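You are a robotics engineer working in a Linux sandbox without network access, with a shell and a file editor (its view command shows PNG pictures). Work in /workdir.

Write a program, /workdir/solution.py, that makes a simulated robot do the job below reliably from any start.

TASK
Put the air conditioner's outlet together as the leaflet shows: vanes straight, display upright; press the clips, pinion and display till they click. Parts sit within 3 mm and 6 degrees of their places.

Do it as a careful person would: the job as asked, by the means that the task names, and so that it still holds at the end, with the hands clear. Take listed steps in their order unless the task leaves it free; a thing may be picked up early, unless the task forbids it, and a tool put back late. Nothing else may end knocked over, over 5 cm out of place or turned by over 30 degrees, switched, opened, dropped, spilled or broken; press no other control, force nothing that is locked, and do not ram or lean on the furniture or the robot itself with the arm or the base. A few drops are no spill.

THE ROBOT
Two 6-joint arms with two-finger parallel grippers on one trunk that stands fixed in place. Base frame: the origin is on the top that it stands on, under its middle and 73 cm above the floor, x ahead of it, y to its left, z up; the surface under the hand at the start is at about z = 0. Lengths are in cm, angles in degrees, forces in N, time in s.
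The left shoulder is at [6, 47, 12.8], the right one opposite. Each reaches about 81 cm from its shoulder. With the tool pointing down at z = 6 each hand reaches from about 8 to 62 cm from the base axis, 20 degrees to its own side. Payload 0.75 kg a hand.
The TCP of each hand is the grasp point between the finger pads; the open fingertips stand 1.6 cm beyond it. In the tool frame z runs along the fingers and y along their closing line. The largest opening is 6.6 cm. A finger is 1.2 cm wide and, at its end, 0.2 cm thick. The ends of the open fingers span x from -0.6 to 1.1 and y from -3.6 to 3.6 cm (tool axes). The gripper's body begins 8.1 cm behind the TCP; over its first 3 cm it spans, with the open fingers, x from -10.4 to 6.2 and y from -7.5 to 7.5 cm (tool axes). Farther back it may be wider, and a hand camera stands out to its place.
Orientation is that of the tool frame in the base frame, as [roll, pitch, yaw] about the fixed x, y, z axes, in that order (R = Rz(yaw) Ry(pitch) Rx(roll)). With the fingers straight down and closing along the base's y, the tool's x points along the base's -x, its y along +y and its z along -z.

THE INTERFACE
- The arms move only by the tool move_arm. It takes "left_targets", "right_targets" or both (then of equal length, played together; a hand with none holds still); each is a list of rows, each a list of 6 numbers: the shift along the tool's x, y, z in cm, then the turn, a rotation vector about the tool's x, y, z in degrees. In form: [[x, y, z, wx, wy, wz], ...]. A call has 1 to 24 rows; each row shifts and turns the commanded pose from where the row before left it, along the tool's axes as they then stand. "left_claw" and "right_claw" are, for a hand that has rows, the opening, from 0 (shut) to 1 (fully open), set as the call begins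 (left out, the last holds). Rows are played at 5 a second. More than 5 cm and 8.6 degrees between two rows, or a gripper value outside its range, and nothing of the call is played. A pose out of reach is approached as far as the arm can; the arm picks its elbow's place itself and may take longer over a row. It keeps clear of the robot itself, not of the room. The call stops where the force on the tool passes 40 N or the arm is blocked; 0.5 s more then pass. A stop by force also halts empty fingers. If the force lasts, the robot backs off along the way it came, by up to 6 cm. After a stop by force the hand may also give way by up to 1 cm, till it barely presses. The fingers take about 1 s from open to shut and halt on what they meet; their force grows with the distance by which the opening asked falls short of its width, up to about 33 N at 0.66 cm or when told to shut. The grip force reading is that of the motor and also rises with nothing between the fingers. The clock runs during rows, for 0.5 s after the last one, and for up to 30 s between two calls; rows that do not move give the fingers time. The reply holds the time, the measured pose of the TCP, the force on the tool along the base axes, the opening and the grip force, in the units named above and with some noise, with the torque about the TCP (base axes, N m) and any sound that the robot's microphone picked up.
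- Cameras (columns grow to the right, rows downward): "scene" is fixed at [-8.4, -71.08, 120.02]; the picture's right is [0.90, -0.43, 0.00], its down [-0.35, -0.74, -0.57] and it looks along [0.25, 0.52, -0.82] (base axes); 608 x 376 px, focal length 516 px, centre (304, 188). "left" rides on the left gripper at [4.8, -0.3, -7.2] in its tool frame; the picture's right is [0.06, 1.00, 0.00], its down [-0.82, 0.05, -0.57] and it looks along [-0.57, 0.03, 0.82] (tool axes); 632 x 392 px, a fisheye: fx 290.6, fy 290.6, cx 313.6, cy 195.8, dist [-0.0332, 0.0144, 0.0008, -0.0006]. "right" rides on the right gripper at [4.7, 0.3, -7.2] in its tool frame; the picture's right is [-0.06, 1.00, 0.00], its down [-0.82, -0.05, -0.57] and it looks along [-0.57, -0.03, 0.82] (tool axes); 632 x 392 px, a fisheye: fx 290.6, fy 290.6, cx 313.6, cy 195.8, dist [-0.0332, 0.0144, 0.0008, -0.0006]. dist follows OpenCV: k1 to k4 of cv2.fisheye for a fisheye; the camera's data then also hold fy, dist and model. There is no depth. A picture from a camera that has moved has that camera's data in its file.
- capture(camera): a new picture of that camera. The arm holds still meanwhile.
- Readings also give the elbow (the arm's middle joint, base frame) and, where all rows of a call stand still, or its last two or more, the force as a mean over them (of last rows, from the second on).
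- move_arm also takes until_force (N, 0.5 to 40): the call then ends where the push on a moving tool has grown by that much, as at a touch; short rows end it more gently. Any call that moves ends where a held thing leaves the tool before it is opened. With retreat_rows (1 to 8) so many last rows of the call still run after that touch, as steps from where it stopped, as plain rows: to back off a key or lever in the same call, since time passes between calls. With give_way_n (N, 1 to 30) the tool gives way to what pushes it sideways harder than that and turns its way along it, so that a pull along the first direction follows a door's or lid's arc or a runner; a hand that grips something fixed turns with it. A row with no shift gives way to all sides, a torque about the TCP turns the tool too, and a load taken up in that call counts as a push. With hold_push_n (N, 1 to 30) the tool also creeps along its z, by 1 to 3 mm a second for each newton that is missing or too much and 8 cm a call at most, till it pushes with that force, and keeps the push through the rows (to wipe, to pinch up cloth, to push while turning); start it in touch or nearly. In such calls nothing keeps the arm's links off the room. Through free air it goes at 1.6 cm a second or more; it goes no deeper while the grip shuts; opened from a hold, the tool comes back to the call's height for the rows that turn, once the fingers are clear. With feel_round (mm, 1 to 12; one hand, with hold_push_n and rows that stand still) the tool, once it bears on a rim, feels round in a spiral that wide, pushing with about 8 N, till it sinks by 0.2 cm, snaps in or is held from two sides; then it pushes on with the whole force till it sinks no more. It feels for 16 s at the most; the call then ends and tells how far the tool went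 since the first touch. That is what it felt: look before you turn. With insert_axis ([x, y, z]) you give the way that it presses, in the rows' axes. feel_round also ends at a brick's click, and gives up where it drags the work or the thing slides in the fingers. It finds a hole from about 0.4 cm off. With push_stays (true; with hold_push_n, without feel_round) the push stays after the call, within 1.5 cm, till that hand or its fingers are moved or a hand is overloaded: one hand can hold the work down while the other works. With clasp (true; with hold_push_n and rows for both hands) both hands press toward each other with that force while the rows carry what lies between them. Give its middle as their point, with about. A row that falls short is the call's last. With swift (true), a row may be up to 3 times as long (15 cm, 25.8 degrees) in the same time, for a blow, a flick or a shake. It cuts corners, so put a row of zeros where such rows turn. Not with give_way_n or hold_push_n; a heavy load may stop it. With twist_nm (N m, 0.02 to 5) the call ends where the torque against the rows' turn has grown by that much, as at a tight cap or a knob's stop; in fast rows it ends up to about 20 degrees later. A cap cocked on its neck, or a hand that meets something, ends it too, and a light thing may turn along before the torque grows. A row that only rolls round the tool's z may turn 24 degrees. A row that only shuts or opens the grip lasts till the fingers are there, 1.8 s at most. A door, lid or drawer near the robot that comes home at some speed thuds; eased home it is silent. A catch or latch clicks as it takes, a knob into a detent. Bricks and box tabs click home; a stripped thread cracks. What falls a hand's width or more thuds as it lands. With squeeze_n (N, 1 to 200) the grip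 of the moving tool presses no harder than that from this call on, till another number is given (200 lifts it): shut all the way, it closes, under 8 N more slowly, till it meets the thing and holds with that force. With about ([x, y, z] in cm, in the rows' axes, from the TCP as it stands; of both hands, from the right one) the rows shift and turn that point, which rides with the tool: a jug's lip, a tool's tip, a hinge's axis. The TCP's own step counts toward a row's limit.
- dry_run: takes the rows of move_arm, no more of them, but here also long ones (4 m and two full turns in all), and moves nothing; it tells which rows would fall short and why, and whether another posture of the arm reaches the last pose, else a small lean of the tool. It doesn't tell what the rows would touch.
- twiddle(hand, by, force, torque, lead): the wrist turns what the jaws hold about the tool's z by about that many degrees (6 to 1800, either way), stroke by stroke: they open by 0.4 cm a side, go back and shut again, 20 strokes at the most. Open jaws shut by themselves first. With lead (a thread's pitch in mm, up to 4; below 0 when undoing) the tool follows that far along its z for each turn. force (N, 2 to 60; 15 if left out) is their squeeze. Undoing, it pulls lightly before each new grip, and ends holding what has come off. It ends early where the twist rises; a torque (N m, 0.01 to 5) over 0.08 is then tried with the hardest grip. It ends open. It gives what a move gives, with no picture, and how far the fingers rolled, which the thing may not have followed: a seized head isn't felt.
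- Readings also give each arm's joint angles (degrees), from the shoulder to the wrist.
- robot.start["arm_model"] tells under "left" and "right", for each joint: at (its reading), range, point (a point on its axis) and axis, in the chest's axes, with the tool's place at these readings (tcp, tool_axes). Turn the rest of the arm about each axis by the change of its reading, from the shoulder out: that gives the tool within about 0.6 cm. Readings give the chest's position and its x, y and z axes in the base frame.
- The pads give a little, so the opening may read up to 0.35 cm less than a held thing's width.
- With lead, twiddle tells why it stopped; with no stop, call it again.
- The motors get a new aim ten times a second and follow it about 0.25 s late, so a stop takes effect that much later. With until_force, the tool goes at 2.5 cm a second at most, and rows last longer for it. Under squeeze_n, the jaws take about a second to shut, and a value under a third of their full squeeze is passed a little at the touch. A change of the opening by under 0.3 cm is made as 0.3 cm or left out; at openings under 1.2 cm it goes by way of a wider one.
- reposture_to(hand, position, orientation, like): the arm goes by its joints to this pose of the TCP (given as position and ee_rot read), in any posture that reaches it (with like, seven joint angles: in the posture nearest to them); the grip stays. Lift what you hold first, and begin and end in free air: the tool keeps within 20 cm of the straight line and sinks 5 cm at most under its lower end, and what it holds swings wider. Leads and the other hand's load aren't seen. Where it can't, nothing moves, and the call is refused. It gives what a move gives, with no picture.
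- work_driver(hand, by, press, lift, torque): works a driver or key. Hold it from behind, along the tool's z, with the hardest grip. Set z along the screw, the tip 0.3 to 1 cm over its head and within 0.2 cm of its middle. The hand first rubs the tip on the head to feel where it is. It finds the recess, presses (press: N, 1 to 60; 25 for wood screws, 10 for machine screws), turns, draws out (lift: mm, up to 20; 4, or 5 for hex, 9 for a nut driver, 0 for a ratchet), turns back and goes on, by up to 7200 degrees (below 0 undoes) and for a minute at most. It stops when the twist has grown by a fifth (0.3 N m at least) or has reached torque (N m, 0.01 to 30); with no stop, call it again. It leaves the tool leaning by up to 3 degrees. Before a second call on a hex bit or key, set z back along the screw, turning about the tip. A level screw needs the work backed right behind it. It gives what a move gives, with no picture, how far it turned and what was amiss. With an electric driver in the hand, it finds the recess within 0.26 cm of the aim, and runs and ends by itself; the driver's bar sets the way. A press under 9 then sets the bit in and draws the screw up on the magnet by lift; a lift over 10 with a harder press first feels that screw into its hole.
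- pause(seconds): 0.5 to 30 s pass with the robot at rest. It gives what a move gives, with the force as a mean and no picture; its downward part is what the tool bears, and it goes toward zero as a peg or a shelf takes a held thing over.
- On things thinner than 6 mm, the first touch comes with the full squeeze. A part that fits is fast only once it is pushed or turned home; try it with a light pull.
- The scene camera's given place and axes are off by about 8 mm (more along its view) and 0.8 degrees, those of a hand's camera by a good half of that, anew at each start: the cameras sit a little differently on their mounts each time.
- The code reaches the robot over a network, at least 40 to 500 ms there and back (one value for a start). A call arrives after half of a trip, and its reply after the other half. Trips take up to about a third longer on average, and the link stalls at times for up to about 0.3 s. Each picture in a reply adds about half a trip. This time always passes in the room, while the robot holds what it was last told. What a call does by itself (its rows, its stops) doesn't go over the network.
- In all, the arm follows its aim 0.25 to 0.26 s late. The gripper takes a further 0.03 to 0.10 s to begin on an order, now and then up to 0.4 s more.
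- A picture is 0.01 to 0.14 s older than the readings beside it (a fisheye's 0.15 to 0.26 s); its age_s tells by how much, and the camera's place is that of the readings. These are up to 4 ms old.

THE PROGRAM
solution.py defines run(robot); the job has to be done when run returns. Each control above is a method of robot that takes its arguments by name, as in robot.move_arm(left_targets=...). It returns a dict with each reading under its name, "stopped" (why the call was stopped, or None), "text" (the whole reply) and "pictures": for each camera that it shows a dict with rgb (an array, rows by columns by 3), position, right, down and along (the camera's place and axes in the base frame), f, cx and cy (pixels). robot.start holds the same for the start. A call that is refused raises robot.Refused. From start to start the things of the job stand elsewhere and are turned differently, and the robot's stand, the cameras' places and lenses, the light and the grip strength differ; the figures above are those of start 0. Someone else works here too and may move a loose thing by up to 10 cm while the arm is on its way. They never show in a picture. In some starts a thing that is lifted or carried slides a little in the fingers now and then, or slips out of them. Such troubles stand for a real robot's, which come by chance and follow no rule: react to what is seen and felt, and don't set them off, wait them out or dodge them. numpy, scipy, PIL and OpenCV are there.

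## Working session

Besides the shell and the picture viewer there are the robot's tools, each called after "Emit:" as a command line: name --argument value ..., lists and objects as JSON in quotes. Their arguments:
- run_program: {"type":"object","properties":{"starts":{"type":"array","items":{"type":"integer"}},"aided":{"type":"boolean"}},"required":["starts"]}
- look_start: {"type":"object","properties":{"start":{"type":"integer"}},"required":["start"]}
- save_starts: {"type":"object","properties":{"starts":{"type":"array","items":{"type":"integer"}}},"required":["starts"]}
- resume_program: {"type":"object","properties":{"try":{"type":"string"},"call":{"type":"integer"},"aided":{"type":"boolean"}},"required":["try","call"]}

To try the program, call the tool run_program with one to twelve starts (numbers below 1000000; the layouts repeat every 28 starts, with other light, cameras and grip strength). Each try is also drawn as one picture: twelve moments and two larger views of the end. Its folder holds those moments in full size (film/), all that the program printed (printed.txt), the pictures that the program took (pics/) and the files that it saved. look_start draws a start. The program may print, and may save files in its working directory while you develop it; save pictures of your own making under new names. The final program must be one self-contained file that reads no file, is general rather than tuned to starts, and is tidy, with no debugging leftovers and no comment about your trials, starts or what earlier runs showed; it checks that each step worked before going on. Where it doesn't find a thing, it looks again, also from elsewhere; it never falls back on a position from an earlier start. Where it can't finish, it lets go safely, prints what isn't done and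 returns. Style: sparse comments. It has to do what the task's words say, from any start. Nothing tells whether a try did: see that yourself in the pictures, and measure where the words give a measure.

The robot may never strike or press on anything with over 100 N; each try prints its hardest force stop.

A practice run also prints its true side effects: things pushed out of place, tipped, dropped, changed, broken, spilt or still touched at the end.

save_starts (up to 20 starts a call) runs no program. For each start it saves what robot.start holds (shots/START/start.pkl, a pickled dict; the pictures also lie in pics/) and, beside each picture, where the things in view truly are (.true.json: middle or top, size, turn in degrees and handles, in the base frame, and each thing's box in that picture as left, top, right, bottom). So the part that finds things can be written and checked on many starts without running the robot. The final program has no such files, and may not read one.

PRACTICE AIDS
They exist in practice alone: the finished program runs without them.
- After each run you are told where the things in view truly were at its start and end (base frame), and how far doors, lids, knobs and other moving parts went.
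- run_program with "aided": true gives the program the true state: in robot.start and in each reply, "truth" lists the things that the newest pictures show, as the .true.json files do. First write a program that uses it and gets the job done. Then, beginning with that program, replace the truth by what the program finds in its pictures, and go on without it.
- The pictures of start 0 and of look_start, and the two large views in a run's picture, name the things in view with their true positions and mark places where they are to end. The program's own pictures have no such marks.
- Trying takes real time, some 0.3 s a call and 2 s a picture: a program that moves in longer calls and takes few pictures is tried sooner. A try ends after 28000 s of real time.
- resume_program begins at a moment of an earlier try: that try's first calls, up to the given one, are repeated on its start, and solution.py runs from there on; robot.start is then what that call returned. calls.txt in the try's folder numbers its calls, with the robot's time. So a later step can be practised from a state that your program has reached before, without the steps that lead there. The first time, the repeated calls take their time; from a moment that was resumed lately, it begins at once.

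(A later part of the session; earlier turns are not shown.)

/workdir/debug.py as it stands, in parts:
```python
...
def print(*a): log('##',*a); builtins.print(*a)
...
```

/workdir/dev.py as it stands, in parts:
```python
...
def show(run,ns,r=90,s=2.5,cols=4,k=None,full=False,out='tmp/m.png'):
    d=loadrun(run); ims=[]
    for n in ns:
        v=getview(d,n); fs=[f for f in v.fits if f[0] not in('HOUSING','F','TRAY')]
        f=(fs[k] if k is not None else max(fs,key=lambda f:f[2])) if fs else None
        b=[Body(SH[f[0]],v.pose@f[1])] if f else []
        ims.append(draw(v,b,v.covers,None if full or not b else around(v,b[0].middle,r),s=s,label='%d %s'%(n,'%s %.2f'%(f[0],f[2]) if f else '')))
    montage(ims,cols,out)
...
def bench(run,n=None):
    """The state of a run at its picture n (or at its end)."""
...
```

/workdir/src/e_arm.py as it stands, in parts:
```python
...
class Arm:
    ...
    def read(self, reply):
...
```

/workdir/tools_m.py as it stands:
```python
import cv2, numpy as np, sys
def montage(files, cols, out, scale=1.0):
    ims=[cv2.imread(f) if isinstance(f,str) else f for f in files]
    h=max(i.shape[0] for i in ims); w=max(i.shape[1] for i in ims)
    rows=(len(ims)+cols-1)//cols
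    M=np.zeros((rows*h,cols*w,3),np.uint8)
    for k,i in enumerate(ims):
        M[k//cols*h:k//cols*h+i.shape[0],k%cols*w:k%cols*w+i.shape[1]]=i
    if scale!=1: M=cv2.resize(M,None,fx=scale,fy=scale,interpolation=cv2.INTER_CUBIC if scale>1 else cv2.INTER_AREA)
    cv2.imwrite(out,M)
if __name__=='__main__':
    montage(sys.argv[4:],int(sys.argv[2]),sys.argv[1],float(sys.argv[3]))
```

```bash
cd /workdir && cp -r src src_v2 && grep -n "PLAN\|ERROR\|^##" runs/020_start0/log.txt; grep -n "PLAN" runs/020_start0/log.txt | tail -1; sed -n '/PLAN motor/,$p' runs/020_start0/log.txt | cut -c1-170 | head -150
```

```text
56:PLAN flap t283 c127 left from [41.   5.4  1.8] lean (-1, 1) w 4.49 -> [23.2  2.5  2.9] lean (0, 0) slop 0 up 0 SEAT
106:ERROR flap 0.20 0.7 [ 0.01 -0.06  0.18 -0.08  0.66  0.08]
107:## done flap 168
108:PLAN left clip t342 c168 left from [12.4  4.   0.6] lean (-25, 0) w 2.70 -> [12.9 23.8  0. ] lean (50, 0) slop 15 up 0 
150:PLAN left clip t406 c203 left from [12.8 23.7  0.7] lean (0, 0) w 2.70 -> [23.2 17.6  2.7] lean (0, 0) slop 0 up 0 SEAT
282:## a clip was not found
283:PLAN right clip t859 c406 right from [ 37.4 -26.4   0.6] lean (-30, 0) w 2.70 -> [ 35.6 -23.8   0. ] lean (50, 0) slop 10 up 0 
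327:PLAN right clip t925 c444 right from [ 35.6 -23.9   0.7] lean (0, 0) w 2.70 -> [ 23.2 -12.6   2.7] lean (0, 0) slop 0 up 0 SEAT
402:ERROR right clip 0.61 2.8 [ 0.06  0.31 -0.53  0.4  -0.02 -2.73]
403:PLAN right clip t1014 c508 right from [ 23.2 -12.3   3. ] lean (-45, 0) w 2.70 -> [12.5 -5.8  0. ] lean (-35, 0) slop 10 up 0 
440:PLAN right clip t1076 c539 right from [12.5 -5.9  0.6] lean (0, 0) w 2.70 -> [ 23.2 -12.6   2.7] lean (0, 0) slop 0 up 0 SEAT
510:ERROR right clip 0.52 1.2 [ 0.03  0.27 -0.45  0.62 -0.25 -0.99]
511:PLAN right clip t1151 c595 right from [ 23.2 -12.3   3. ] lean (16, 0) w 2.70 -> [ 23.2 -12.6   2.7] lean (15, 0) slop 0 up 0 SEAT
637:## a clip was not found
638:PLAN motor t1543 c779 right from [  7.7 -13.    1.5] lean (0, 0) w 2.80 -> [ 28.9 -15.5   0.8] lean (0, 0) slop 0 up 0 SEAT
692:ERROR motor 0.19 0.9 [ 0.11  0.06 -0.15  0.31 -0.18  0.85]
693:## done motor 825
694:PLAN pinion t1612 c825 right from [ 54.4 -31.3   0.8] lean (-20, 0) w 2.16 -> [ 29.  -15.5   2.9] lean (-20, 0) slop 0 up 0 SEAT
695:## the right arm has no free way
696:PLAN pinion t1612 c825 right from [ 54.4 -31.3   0.8] lean (-20, 0) w 2.16 -> [ 29.  -15.5   2.9] lean (-20, 0) slop 0 up 0 SEAT
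697:## the right arm has no free way
698:PLAN pinion t1612 c825 right from [ 54.4 -31.3   0.8] lean (-20, 0) w 2.16 -> [ 29.  -15.5   2.9] lean (-20, 0) slop 0 up 0 SEAT
699:## the right arm has no free way
700:PLAN pinion t1612 c825 right from [ 54.4 -31.3   0.8] lean (-20, 0) w 2.16 -> [ 29.  -15.5   2.9] lean (-20, 0) slop 0 up 0 SEAT
701:## the right arm has no free way
702:PLAN pinion t1612 c825 right from [ 54.4 -31.3   0.8] lean (-20, 0) w 2.16 -> [ 29.  -15.5   2.9] lean (-20, 0) slop 0 up 0 SEAT
703:## the right arm has no free way
704:PLAN pinion t1612 c825 right from [ 54.4 -31.3   0.8] lean (-20, 0) w 2.16 -> [ 29.  -15.5   2.9] lean (-20, 0) slop 0 up 0 SEAT
705:## the right arm has no free way
706:PLAN pinion t1612 c825 right from [ 54.4 -31.3   0.8] lean (-20, 0) w 2.16 -> [ 29.  -15.5   2.9] lean (-20, 0) slop 0 up 0 SEAT
707:## the right arm has no free way
708:PLAN pinion t1612 c825 right from [ 54.4 -31.3   0.8] lean (-20, 0) w 2.16 -> [ 29.  -15.5   2.9] lean (-20, 0) slop 0 up 0 SEAT
709:## the right arm has no free way
710:PLAN pinion t1612 c825 right from [ 54.4 -31.3   0.8] lean (-20, 0) w 2.16 -> [ 29.  -15.5   2.9] lean (-20, 0) slop 0 up 0 SEAT
711:## the right arm has no free way
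712:PLAN pinion t1612 c825 right from [ 54.4 -31.3   0.8] lean (-20, 0) w 2.16 -> [ 29.  -15.5   2.9] lean (-20, 0) slop 0 up 0 SEAT
713:## the right arm has no free way
714:## the pinion is not in its place
715:PLAN display t1612 c825 right from [ 31.5 -41.1   1.1] lean (0, 0) w 3.20 -> [12. -0.  0.] lean (0, 0) slop 0 up 0 
755:PLAN display t1683 c859 left from [11.8 -0.   1.1] lean (1, 0) w 3.20 -> [28.2 20.6  0.8] lean (0, 0) slop 0 up 0 SEAT
820:ERROR display 0.13 0.4 [ 0.08  0.   -0.11 -0.3  -0.18 -0.09]
821:## done display 913
822:## cpu 159 calls 914 pics 211 clock 1768
755:PLAN display t1683 c859 left from [11.8 -0.   1.1] lean (1, 0) w 3.20 -> [28.2 20.6  0.8] lean (0, 0) slop 0 up 0 SEAT
PLAN motor t1543 c779 right from [  7.7 -13.    1.5] lean (0, 0) w 2.80 -> [ 28.9 -15.5   0.8] lean (0, 0) slop 0 up 0 SEAT
[196 r c782 H 0.58 d[-0.8  -0.38 -0.23]]
     check MOTOR 0.80 sup 0.92 shown 1.00 [-0.1   0.03 -0.21 -0.35 -0.4   2.42] [  7.59 -12.99   1.24]
     fingers 4.60 -> 4.55 f 0 moved [ 0.4  0.1 -1. ]
      steer step 0.35 push None from [-0.4 -1.   6.3  0.1 -0.1 -0.3]
        cmd   0.3   0.7  -3.5 | off   1.3   0.4   6.5    0.5  -0.2  -0.1 | F  -0.8  -0.7  -1.7 b -2.3 push -5.9
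        cmd  -0.9  -0.3  -3.5 | off   2.0   0.0   6.3    0.7  -0.2   0.5 | F  -4.8   0.5   1.8 b -0.1 push -3.7
        cmd  -1.4  -0.0  -3.5 | off   3.1   0.4   4.4    0.8  -0.0   0.4 | F  -1.2   0.2   3.6 b 2.5 push -1.1
        cmd  -2.2  -0.3  -3.5 | off   2.0   0.4   0.8    0.2  -0.0  -0.1 | F  -1.0  -0.0   2.8 b 3.0 push -0.6
        cmd  -1.4  -0.3  -1.3 | off   0.3   0.0  -1.0   -0.1  -0.0  -0.2 | F   2.5   0.1   3.0 b 3.2 push -0.4
      steer step 0.3 push 4 from [ 0.3  0.  21.6 -0.1 -0.  -0.2]
        cmd  -0.2  -0.0  -3.0 | off   0.7  -0.8  19.8    0.2   0.0  -0.4 | F   1.3   0.3   4.7 b 4.2 push 0.6
        cmd  -0.5   0.5  -3.0 | off  -0.1  -1.5  17.1   -0.2   0.0   0.1 | F   0.4   0.2   3.8 b 3.5 push -0.0
        cmd   0.1   1.1  -3.0 | off   1.0  -0.8  14.8    0.0   0.2   0.1 | F   1.3   0.1   4.2 b 3.8 push 0.2
        cmd  -0.7   0.5  -3.0 | off  -0.3  -0.9  11.2   -0.0   0.2   0.2 | F   1.0  -0.2   4.3 b 3.8 push 0.2
        cmd   0.2   0.6  -3.0 | off   0.0   0.1   8.6    0.0   0.1   0.1 | F   1.3   0.0   4.6 b 4.3 push 0.7
        cmd  -0.0  -0.1  -3.0 | off  -0.7   0.7   5.1    0.0  -0.1  -0.3 | F   0.9  -0.0   4.5 b 4.0 push 0.4
        cmd   0.5  -0.5  -3.0 | off   0.0   0.6   2.7    0.1  -0.1  -0.3 | F   1.1  -0.0   4.5 b 4.0 push 0.4
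        cmd  -0.0  -0.4  -3.0 | off   0.4   0.3  -1.3    0.2  -0.1   0.0 | F   1.8  -0.2   4.2 b 4.0 push 0.4
        cmd   0.0   0.0   0.5 | off   0.2   0.3  -1.5    0.1  -0.1   0.0 | F   1.9  -0.1   3.5 b 3.7 push 0.1
        cmd   0.0   0.0   0.4 | off  -0.0   0.3  -1.6    0.1  -0.1   0.0 | F  -1.4  -0.1   1.3 b 1.4 push -2.2
     fingers 0.00 -> 2.66 f 32 moved [ 0.5 -0.5  0. ]
   > rise
[197 r c802]
     grip 0.84 [ 0.02 -0.01 -0.03  0.43 -0.67 -0.37] w 2.66
   > insert
[198 r c805 H 0.74 d[-0.44 -0.04  0.03]]
     grip 0.60 [ 0.02  0.01 -0.03 -0.03 -0.12 -0.18] w 2.66
      steer step 0.3 push None from [ 2.2 -1.   5.7  0.2  0.   0.3]
        cmd  -1.5   0.7  -3.0 | off   0.1  -0.3   1.9    0.0  -0.1  -0.2 | F   0.4  -0.2   2.9 b 3.4 push -0.2
        cmd  -0.0   0.2  -2.4 | off   0.4  -0.5   0.4   -0.0  -0.1  -0.2 | F   0.6  -0.0   3.9 b 3.3 push -0.3
[199 r c809 H 0.70 d[-0.34  0.02 -0.11]]
[200 r c810 H 0.70 d[-0.1  -0.05 -0.12]]
     grip 0.55 [-0.2   0.    0.22 -0.29 -4.18  0.61] w 2.66
      steer step 0.15 push None from [ 1.6 -2.1  4.3  0.2 -4.3 -0.8]
        cmd  -1.1   1.5  -1.5 | off  -2.8   0.8   0.3   -0.1  -0.9  -0.2 | F  -9.9   0.7  -0.2 b -1.7 push -5.2
      steer step 0.15 push 4 from [-2.8  0.8  5.8 -0.1 -0.9 -0.2]
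        cmd   1.9  -0.6  -1.5 | off  -1.3  -0.0   3.6   -0.3  -0.2  -0.0 | F -10.2   0.8   0.3 b -2.0 push -5.6
        cmd   0.9   0.0  -1.5 | off  -1.2  -0.2   2.7   -0.3  -0.2   0.1 | F  -7.9   0.5   1.4 b -1.0 push -4.6
        cmd   0.8   0.2  -1.5 | off   1.3  -0.1   2.7    0.3  -0.3   0.1 | F  -4.7   0.4   2.2 b 0.4 push -3.1
        cmd  -0.9   0.1  -1.5 | off   0.3   0.0   0.1   -0.0  -0.1   0.2 | F -10.0   0.7  -0.1 b -1.7 push -5.3
      steer step 0.25 push 4 from [ 0.3  0.   5.5 -0.  -0.1  0.2]
        cmd  -0.1  -0.0  -2.5 | off   0.7  -0.2   5.1   -0.0  -0.1   0.1 | F  -4.1   0.6   3.0 b 1.4 push -2.2
        cmd  -0.2   0.0  -2.5 | off   1.6  -1.4   3.5    0.1  -0.1  -0.0 | F  -2.0  -0.5   4.2 b 2.9 push -0.7
        cmd  -0.5   0.4  -2.5 | off   2.2  -2.0   0.9    0.2  -0.3  -0.2 | F  -0.1  -0.7   4.4 b 3.6 push 0.1
        cmd  -0.7   0.6  -1.4 | off   2.0  -1.5  -0.2    0.4   0.0  -0.3 | F  -0.8  -1.0   6.3 b 5.4 push 1.8
   > let_go
        cmd   0.0   0.0   1.0 | off   1.8  -1.6  -0.2    0.4   0.0  -0.3 | F   0.3  -0.6   5.4 b 5.3 push 1.7
        cmd   0.0   0.0   1.0 | off   1.8  -1.6  -0.2    0.4   0.0  -0.3 | F   1.1  -1.4   3.0 b 3.5 push -0.1
     fingers 3.76 -> 3.74 f 0 moved [-1.5  1.2  0.1]
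   > rise
     fingers 6.60 -> 6.54 f 0 moved [0.6 0.8 1.8]
[201 r c825 H 0.77 d[ 0.04  0.17 -0.25]]
     check MOTOR 0.67 sup 0.75 shown 1.00 [-0.13 -0.02  0.02 -0.05 -0.23  1.16] [ 28.65 -15.49   2.1 ]
ERROR motor 0.19 0.9 [ 0.11  0.06 -0.15  0.31 -0.18  0.85]
## done motor 825
PLAN pinion t1612 c825 right from [ 54.4 -31.3   0.8] lean (-20, 0) w 2.16 -> [ 29.  -15.5   2.9] lean (-20, 0) slop 0 up 0 SEAT
## the right arm has no free way
PLAN pinion t1612 c825 right from [ 54.4 -31.3   0.8] lean (-20, 0) w 2.16 -> [ 29.  -15.5   2.9] lean (-20, 0) slop 0 up 0 SEAT
## the right arm has no free way
PLAN pinion t1612 c825 right from [ 54.4 -31.3   0.8] lean (-20, 0) w 2.16 -> [ 29.  -15.5   2.9] lean (-20, 0) slop 0 up 0 SEAT
## the right arm has no free way
PLAN pinion t1612 c825 right from [ 54.4 -31.3   0.8] lean (-20, 0) w 2.16 -> [ 29.  -15.5   2.9] lean (-20, 0) slop 0 up 0 SEAT
## the right arm has no free way
PLAN pinion t1612 c825 right from [ 54.4 -31.3   0.8] lean (-20, 0) w 2.16 -> [ 29.  -15.5   2.9] lean (-20, 0) slop 0 up 0 SEAT
## the right arm has no free way
PLAN pinion t1612 c825 right from [ 54.4 -31.3   0.8] lean (-20, 0) w 2.16 -> [ 29.  -15.5   2.9] lean (-20, 0) slop 0 up 0 SEAT
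## the right arm has no free way
PLAN pinion t1612 c825 right from [ 54.4 -31.3   0.8] lean (-20, 0) w 2.16 -> [ 29.  -15.5   2.9] lean (-20, 0) slop 0 up 0 SEAT
## the right arm has no free way
PLAN pinion t1612 c825 right from [ 54.4 -31.3   0.8] lean (-20, 0) w 2.16 -> [ 29.  -15.5   2.9] lean (-20, 0) slop 0 up 0 SEAT
## the right arm has no free way
PLAN pinion t1612 c825 right from [ 54.4 -31.3   0.8] lean (-20, 0) w 2.16 -> [ 29.  -15.5   2.9] lean (-20, 0) slop 0 up 0 SEAT
## the right arm has no free way
PLAN pinion t1612 c825 right from [ 54.4 -31.3   0.8] lean (-20, 0) w 2.16 -> [ 29.  -15.5   2.9] lean (-20, 0) slop 0 up 0 SEAT
## the right arm has no free way
## the pinion is not in its place
PLAN display t1612 c825 right from [ 31.5 -41.1   1.1] lean (0, 0) w 3.20 -> [12. -0.  0.] lean (0, 0) slop 0 up 0 
[202 r c827]
     check DISPLAY 0.77 sup 0.94 shown 1.00 [-0.08 -0.09 -0.04 -0.18  0.68  0.55] [ 31.44 -41.21   1.05]
     fingers 5.00 -> 5.04 f 0 moved [ 0.  -0.3 -0.2]
      steer step 0.35 push None from [-1.   1.1  5.2  0.3 -0.1 -0.6]
        cmd   0.7  -0.8  -3.5 | off  -0.9   0.7   2.6    0.2   0.2   0.0 | F  -7.2   0.5   1.5 b -1.7 push -5.3
        cmd   0.6  -0.5  -3.1 | off   2.6  -0.4   1.0    0.2  -0.5   0.1 | F  -0.8  -0.1   3.7 b 2.4 push -1.2
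        cmd  -1.9   0.3  -1.5 | off   2.1  -0.4   0.3    0.2  -0.3   0.1 | F   0.4  -0.0   3.8 b 3.9 push 0.4
      steer step 0.3 push 4 from [ 2.1 -0.4 15.9  0.2 -0.3  0.1]
        cmd  -1.5   0.3  -3.0 | off   0.2  -0.4  12.9    0.1  -0.0  -0.3 | F   1.2  -0.3   5.1 b 4.3 push 0.8
        cmd  -0.1   0.3  -3.0 | off   1.3   0.2  10.0   -0.1  -0.1  -0.3 | F   1.1  -0.4   4.9 b 4.3 push 0.8
        cmd  -0.9  -0.1  -3.0 | off  -0.1   0.5   7.4   -0.1   0.2   0.2 | F   0.9   0.2   4.8 b 3.9 push 0.4
        cmd   0.0  -0.4  -3.0 | off   0.1  -0.1   5.4   -0.2   0.2   0.2 | F   0.5   0.4   4.6 b 3.7 push 0.2
        cmd  -0.1   0.1  -3.0 | off   0.4  -0.0   2.5   -0.1  -0.1   0.1 | F   1.1   0.3   4.8 b 4.2 push 0.7
        cmd  -0.3   0.0  -3.0 | off   0.4  -0.1   0.1   -0.1  -0.2  -0.0 | F   0.8  -0.4   5.0 b 4.3 push 0.8
        cmd   0.0   0.0   0.7 | off   0.2   0.0  -0.1   -0.1  -0.2  -0.0 | F   0.7  -0.5   5.0 b 4.4 push 0.8
        cmd   0.0   0.0   0.7 | off   0.0   0.0  -0.3   -0.1  -0.1  -0.1 | F   0.5  -0.2   4.6 b 3.9 push 0.4
        cmd   0.0   0.0   0.5 | off  -0.1   0.1  -0.4   -0.1  -0.1  -0.1 | F  -0.4   0.0   1.8 b 2.4 push -1.1
     fingers 0.00 -> 3.08 f 33 moved [-1.   0.2  0. ]
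   > rise
[203 r c844]
     grip 0.94 [ 0.07  0.   -0.01 -0.03  0.14  0.23] w 3.08
   > set_down
[204 r c847 H 0.95 d[-0.9  -0.38 -0.05]]
     grip 0.92 [ 0.    0.   -0.01 -0.07 -0.1   0.01] w 3.08
      steer step 0.35 push None from [-1.4 -2.2  4.5 -0.7  0.1 -0.2]
        cmd   1.0   1.5  -3.5 | off  -0.3  -1.8   1.0   -0.2   0.1  -0.1 | F   2.0  -0.7   4.1 b 3.9 push 0.4
        cmd   0.2   1.3  -1.5 | off  -0.1  -0.9  -0.2   -0.1   0.1  -0.0 | F   1.1  -0.1   4.2 b 3.9 push 0.4
      steer step 0.2 push 2.5 from [-0.1 -0.9  8.8 -0.1  0.1 -0. ]
        cmd   0.1   0.6  -2.0 | off   0.1   1.3   5.9    0.1  -0.2   0.0 | F   2.3  -0.2   3.4 b 3.3 push -0.2
        cmd  -0.1  -0.9  -2.0 | off  -0.2   1.1   4.1    0.2   0.0   0.0 | F   0.7   0.4   3.8 b 3.3 push -0.2
        cmd   0.1  -0.8  -2.0 | off  -0.2   1.1   3.9    0.2   0.0   0.0 | F   1.3   0.1   7.4 b 6.6 push 3.0
   > let_go
        cmd   0.0   0.0   1.5 | off  -0.1   1.0   3.9    0.2   0.0   0.0 | F  -0.6  -0.1   6.3 b 5.6 push 2.1
        cmd   0.0   0.0   1.1 | off  -0.2   1.0   3.9    0.2   0.0   0.0 | F  -2.3   0.4   2.9 b 2.8 push -0.8
     fingers 4.18 -> 4.17 f 0 moved [ 0.2 -0.5 -0.1]
   > rise
     fingers 6.60 -> 6.58 f 0 moved [-0.3  0.5  1.1]
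[205 r c859 H 0.87 d[-1.13  0.07  0.04]]
     check DISPLAY 0.71 sup 0.85 shown 1.00 [-0.21 -0.02 -0.04 -0.49 -0.26  0.09] [11.79 -0.01  1.08]
PLAN display t1683 c859 left from [11.8 -0.   1.1] lean (1, 0) w 3.20 -> [28.2 20.6  0.8] lean (0, 0) slop 0 up 0 SEAT
[206 l c862 H 0.68 d[ 0.33 -0.29 -0.03]]
     check DISPLAY 0.73 sup 0.87 shown 1.00 [ 0.01 -0.05  0.03  0.68  0.25  0.18] [11.8  -0.06  1.11]
     fingers 5.00 -> 4.97 f 0 moved [-0.1  0.8 -0.8]
      steer step 0.35 push None from [ 0.1  1.8  6.7 -0.2 -0.3  0.2]
        cmd  -0.1  -1.3  -3.5 | off   0.2   0.7   3.4    0.1   0.1   0.1 | F -13.4  -0.2   0.5 b -1.8 push -6.4
        cmd  -0.2  -0.5  -3.5 | off   1.7   0.9   2.4   -0.2   0.1   0.0 | F  -3.7  -0.1   3.2 b 1.9 push -2.5
        cmd  -1.2  -0.6  -2.9 | off   2.4   1.1  -0.4   -0.3   0.1   0.0 | F   0.4  -0.1   4.4 b 3.8 push -0.6
      steer step 0.3 push 4 from [ 2.4  1.1 14.9 -0.3  0.1  0. ]
        cmd  -1.7  -0.7  -3.0 | off   0.5   1.0  11.2   -0.2   0.0   0.1 | F   5.8   0.1   3.8 b 4.2 push -0.3
        cmd  -0.4  -0.7  -3.0 | off   0.1   1.8   9.8    0.0  -0.2  -0.1 | F   0.2   0.5   3.6 b 3.6 push -0.9
        cmd  -0.1  -1.2  -3.0 | off  -0.3   0.9   7.1    0.3  -0.2  -0.2 | F  -0.5   0.4   4.2 b 3.5 push -0.9
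        cmd   0.2  -0.6  -3.0 | off   1.4  -0.0   3.5   -0.2  -0.1  -0.1 | F   2.4   0.3   4.5 b 4.6 push 0.2
        cmd  -1.0   0.0  -3.0 | off  -1.2   0.0  -0.1   -0.0  -0.0  -0.1 | F   4.5   0.4   4.3 b 4.6 push 0.1
        cmd   0.0   0.0   0.4 | off  -1.4   0.0  -0.4    0.0  -0.0  -0.1 | F   3.4  -0.1   4.3 b 4.5 push 0.0
        cmd   0.0   0.0   0.4 | off  -1.4  -0.1  -0.5    0.0  -0.0  -0.1 | F   2.8   0.2   3.4 b 3.4 push -1.1
     fingers 0.00 -> 3.08 f 33 moved [-0.7  0.6 -0.4]
   > rise
[207 l c877 H 0.82 d[ 0.3  -1.   -0.05]]
     grip 0.94 [ 0.09 -0.    0.01  0.31  0.13 -0.11] w 3.08
   > insert
[208 l c879 H 0.70 d[ 0.2  -0.19  0.25]]
     grip 0.96 [-0.01 -0.    0.02  0.02  0.06  0.16] w 3.08
      steer step 0.3 push None from [ 1.2  1.5  6.6 -0.  -0.2  0.1]
        cmd  -0.8  -1.1  -3.0 | off   1.0   0.4   3.5   -0.1   0.2  -0.3 | F   2.5   0.3   5.0 b 4.6 push 0.2
        cmd  -0.7  -0.3  -3.0 | off   0.3   0.3   0.1   -0.1   0.1  -0.3 | F   2.5  -0.1   5.2 b 4.7 push 0.2
[209 l c883 H 0.61 d[ 0.33 -0.    0.3 ]]
     grip 0.92 [ 0.   -0.    0.02  0.07  0.21 -0.03] w 3.08
      steer step 0.15 push None from [ 0.5  0.5  6.7 -0.2  0.3 -0.2]
        cmd  -0.4  -0.3  -1.5 | off  -1.1   0.1   4.4   -0.1   0.2   0.5 | F   3.5   0.3   4.2 b 4.0 push -0.6
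        cmd   0.8  -0.1  -1.5 | off  -1.1  -0.6   3.5    0.1   0.1   0.1 | F   0.6   1.0   4.2 b 3.4 push -1.3
        cmd   0.8   0.4  -1.5 | off  -0.5  -0.8   1.7    0.1   0.1   0.1 | F  -0.1  -0.1   4.2 b 3.3 push -1.3
        cmd   0.4   0.6  -1.5 | off   1.4   0.5   0.5   -0.1  -0.4  -0.2 | F   2.3   0.8   4.9 b 4.6 push -0.1
```

```bash
cd /workdir && sed -n '802,821p' runs/020_start0/log.txt | cut -c1-150; sed -n '366,402p' runs/020_start0/log.txt | cut -c1-150; tail -3 runs/020_start0/calls.txt | cut -c1-300
```

```text
        cmd   0.0   0.0  -1.5 | off  -0.0   0.0   0.4   -0.1  -0.0  -0.1 | F   0.1   0.0  16.5 b 14.7 push 10.0
        cmd   0.0   0.0  -1.5 | off   0.1   0.1   0.1   -0.1  -0.1  -0.1 | F  -1.5   0.0  20.3 b 18.1 push 13.4
        cmd   0.0   0.0  -1.5 | off   0.3   0.2  -0.0   -0.2  -0.1  -0.1 | F  -3.4  -0.1  26.4 b 23.4 push 18.8
        cmd   0.0   0.0  -1.5 | off   0.3   0.2  -0.1   -0.2  -0.1  -0.1 | F  -4.9  -0.2  28.7 b 25.4 push 20.8
        cmd   0.0   0.0  -1.5 | off   0.4   0.3  -0.6   -0.4  -0.3  -0.1 | F  -6.9   0.2  30.9 b 27.0 push 22.4
        cmd   0.0   0.0  -1.5 | off   0.4   0.3  -0.7   -0.4  -0.3  -0.1 | F  -8.5  -0.1  31.8 b 27.4 push 22.7
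        cmd   0.0   0.0  -1.5 | off   0.5   0.3  -1.0   -0.4  -0.4  -0.1 | F -10.2  -0.2  35.2 b 30.2 push 25.6
   > let_go
        cmd   0.0   0.0   9.8 | off   0.4   0.4  -0.8   -0.4  -0.3  -0.1 | F  -7.3  -0.1  12.0 b 10.8 push 6.1
        cmd   0.0   0.0   2.6 | off   0.3   0.4  -0.7   -0.3  -0.3  -0.1 | F  -5.6   0.5   5.3 b 5.0 push 0.3
        cmd   0.0   0.0   0.5 | off   0.3   0.4  -0.6   -0.3  -0.3  -0.1 | F  -4.9   0.4   2.6 b 2.7 push -2.0
     fingers 4.18 -> 4.09 f 0 moved [0.2 3.4 0. ]
   > rise
        cmd   0.0   0.0   1.6 | off  -2.2   2.8  -0.5    0.3   0.1  -0.4 | F  -1.6   1.6   5.8 b 6.3 push 1.6
        cmd   0.0   0.0   1.0 | off  -2.4   2.8  -0.4    0.3   0.1   0.0 | F  -2.9   2.1   2.0 b 2.1 push -2.6
     fingers 6.60 -> 6.58 f 0 moved [ 0.4 -0.5  1.4]
[210 l c913 H 0.62 d[ 0.28 -0.04  0.33]]
     check DISPLAY 0.71 sup 0.87 shown 1.00 [0.01 0.01 0.1  0.02 0.11 0.05] [28.32 20.59  1.8 ]
ERROR display 0.13 0.4 [ 0.08  0.   -0.11 -0.3  -0.18 -0.09]
## done display 913
        cmd   0.1  -0.4  -1.5 | off   0.3   0.6   3.1    0.2   0.1   0.1 | F   1.0   0.2   4.7 b 4.2 push 2.3
        cmd  -0.2  -0.4  -1.5 | off   0.0   0.2   1.1    0.1  -0.3  -0.3 | F   1.2  -0.6   4.3 b 3.9 push 1.9
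        cmd  -0.0  -0.2  -1.5 | off  -0.9  -0.9  -1.1   -0.3  -0.2  -0.0 | F  -4.0  -0.8   2.9 b 2.4 push 0.4
      steer step 0.25 push 4 from [-0.9 -0.9  7.  -0.3 -0.2 -0. ]
        cmd   0.3   0.3  -2.5 | off  -0.8  -1.3   5.1   -0.5  -0.1  -0.0 | F  -1.1  -1.0   4.2 b 3.3 push 1.3
        cmd   0.2   0.4  -2.5 | off   1.0  -0.4   1.8    0.1  -0.1  -0.1 | F   2.1  -0.6   3.8 b 3.5 push 1.6
        cmd  -0.3   0.1  -2.3 | off   2.1   0.0   1.2    0.4  -0.2  -0.1 | F   6.7  -0.3   3.2 b 3.9 push 2.0
        cmd  -0.6  -0.0  -1.7 | off   1.8   0.0  -0.4    0.6  -0.2   0.0 | F   3.0  -1.1   1.4 b 2.7 push 0.8
   > press
        cmd   0.0   0.0  -1.5 | off   1.6  -0.1  -0.4    0.5  -0.2   0.0 | F   0.7  -1.2   3.0 b 3.1 push 1.1
        cmd   0.0   0.0  -1.5 | off   1.7  -0.1  -0.5    0.5  -0.2   0.0 | F   1.2  -0.8   5.5 b 5.3 push 3.4
        cmd   0.0   0.0  -1.5 | off   1.9  -0.1  -0.6    0.6  -0.2   0.0 | F   0.8  -0.7  10.2 b 9.4 push 7.4
        cmd   0.0   0.0  -1.5 | off   2.0  -0.1  -0.7    0.6  -0.2   0.0 | F   0.4  -0.5  12.7 b 11.8 push 9.8
        cmd   0.0   0.0  -1.5 | off   2.5  -0.2  -0.5    0.8  -0.3   0.0 | F   3.5  -0.4  17.2 b 16.8 push 14.8
        cmd   0.0   0.0  -1.5 | off   2.9  -0.1  -0.7    0.9  -0.4   0.0 | F   0.9  -0.3  19.0 b 18.0 push 16.0
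   REPLY right None ['heard: snap']
        cmd   0.0   0.0  -1.5 | off   2.5  -0.1  -1.6    0.9  -0.4   0.0 | F   0.0  -0.4  20.0 b 18.6 push 16.6
        cmd   0.0   0.0  -1.5 | off   2.5  -0.1  -1.8    0.9  -0.4  -0.1 | F  -1.5  -0.3  24.3 b 22.5 push 20.5
        cmd   0.0   0.0  -1.5 | off   2.5  -0.1  -2.0    0.9  -0.4  -0.1 | F  -6.1  -0.2  25.2 b 22.4 push 20.4
        cmd   0.0   0.0  -1.5 | off   2.6  -0.1  -2.1    1.0  -0.4  -0.1 | F  -7.3  -0.9  27.8 b 24.7 push 22.7
        cmd   0.0   0.0  -1.5 | off   2.8  -0.0  -2.6    1.1  -0.5  -0.1 | F  -4.9  -0.3  28.8 b 26.1 push 24.2
        cmd   0.0   0.0  -1.5 | off   2.9   0.2  -4.3    1.4  -0.7   0.0 | F  -5.3  -0.1  28.4 b 25.8 push 23.9
        cmd   0.0   0.0  -1.5 | off   3.1   0.1  -4.8    1.4  -0.7   0.0 | F  -7.0  -0.3  30.6 b 27.4 push 25.5
        cmd   0.0   0.0  -1.5 | off   3.2   0.2  -4.9    1.4  -0.7   0.0 | F  -7.9  -0.6  34.2 b 30.8 push 28.8
   > let_go
        cmd   0.0   0.0  11.0 | off   3.1   0.2  -4.9    1.1  -0.5   0.0 | F  -5.8  -0.5  15.1 b 14.0 push 12.0
        cmd   0.0   0.0   4.8 | off   3.1   0.2  -4.8    0.7  -0.3   0.0 | F  -3.1  -0.2   5.3 b 5.0 push 3.1
        cmd   0.0   0.0   1.5 | off   3.1   0.1  -4.8    0.6  -0.3   0.0 | F  -1.4  -0.5   1.0 b 1.4 push -0.6
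     fingers 3.65 -> 3.67 f 0 moved [-1.5 -1.6 -0.9]
   > rise
        cmd   0.0   0.0   0.7 | off   0.1   0.7  -6.2   -0.2   0.1   0.1 | F   1.7  -0.3   2.0 b 2.9 push 0.9
        cmd   0.0   0.0   0.7 | off  -0.7   0.9  -6.6   -0.3   0.1   0.1 | F   3.4   0.1   0.8 b 2.2 push 0.2
        cmd   0.0   0.0   0.5 | off  -1.2   0.9  -6.6   -0.4   0.2   0.1 | F   2.3   0.0   0.3 b 1.4 push -0.6
     fingers 6.60 -> 6.54 f 0 moved [0.4 1.  1.3]
[131 r c508 H 0.76 d[-0.89 -0.05  0.14]]
     check CLIP 0.66 sup 0.68 shown 0.65 [-0.07  0.    0.1  -0.22  0.24 -2.77] [ 23.22 -12.26   2.96]
ERROR right clip 0.61 2.8 [ 0.06  0.31 -0.53  0.4  -0.02 -2.73]
1158 1763.6 s capture
1159 1764.2 s dry_run
1160 1767.8 s move_arm
```

```bash
cd /workdir && grep -h "fingers 0.00" runs/019_start0/log.txt | head -4; grep -h "left_position" runs/020_start0/log.txt | head -2; grep -n "PLAN\|^##" runs/020_start21/log.txt | head -12 | cut -c1-170
export OMP_NUM_THREADS=1 OPENBLAS_NUM_THREADS=1; cat > tmp/q.py <<'E'
exec(open('/workdir/dev.py').read())
b,d=bench('020_start0')
for a in b.arms: print(a.side,a.shoulder,a.upper,a.fore,a.hand,a.limits.T)
show('020_start0',[202,206,210,201],r=70,s=2.5)
E
python3 tmp/q.py
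```

```text
     fingers 0.00 -> 0.14 f 33 moved [-0.4  0.2 -0.4]
     fingers 0.00 -> 0.14 f 34 moved [ 0.2 -0.1 -0.3]
     fingers 0.00 -> 0.14 f 33 moved [-0.4  0.2 -1.1]
     fingers 0.00 -> 0.14 f 33 moved [-0.   0.1 -0.1]
58:PLAN flap t306 c129 right from [44.7 -1.6  1.3] lean (11, 2) w 4.49 -> [24.1 -2.1  2.9] lean (10, 0) slop 0 up 0 SEAT
110:PLAN flap t369 c169 right from [22.7 -1.9  3.2] lean (0, 1) w 4.49 -> [24.1 -2.1  2.9] lean (0, 0) slop 0 up 0 SEAT
163:## done flap 211
164:PLAN left clip t429 c211 right from [ 12.5 -27.2   0.6] lean (-5, 0) w 2.70 -> [ 35.3 -26.2   0.6] lean (-5, 0) slop 0 up 90 
173:PLAN left clip t445 c215 right from [  7.6 -19.    0.5] lean (-5, 0) w 2.70 -> [ 35.3 -26.2   0.6] lean (-5, 0) slop 0 up 90 
211:PLAN left clip t505 c246 right from [ 35.9 -26.8   0.6] lean (-30, 0) w 2.70 -> [11.9 23.8  0. ] lean (50, 0) slop 10 up 0 
234:## the right arm has no free way
235:## the right arm has no free way
240:PLAN right clip t555 c269 right from [ 36.1 -26.7   2.7] lean (59, 0) w 2.70 -> [ 23.9 -17.2   2.7] lean (-30, 0) slop 0 up 0 SEAT
248:PLAN right clip t579 c274 right from [ 36.1 -26.7   0.6] lean (49, 0) w 2.70 -> [ 36.1 -26.9   0. ] lean (-35, 0) slop 5 up 0 
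255:PLAN right clip t599 c278 right from [ 36.1 -26.7   0.5] lean (49, 0) w 2.70 -> [ 36.1 -26.9   0. ] lean (-35, 0) slop 5 up 0 
261:PLAN right clip t619 c282 right from [ 36.1 -26.7   0.4] lean (44, 1) w 2.70 -> [ 36.1 -26.9   0. ] lean (-35, 0) slop 10 up 0 
left [ 6.   46.99 12.81] 30.589302051534293 30.00583109997122 19.972428495303216 [[-175. -104.    2. -175. -105. -175.]
 [ 175.   70.  178.  175.  126.  175.]]
right [  6.   -47.01  12.81] 30.585818609283617 30.00317483200736 19.97256618464438 [[-175. -104.    2. -175. -105. -175.]
 [ 175.   70.  178.  175.  126.  175.]]
```

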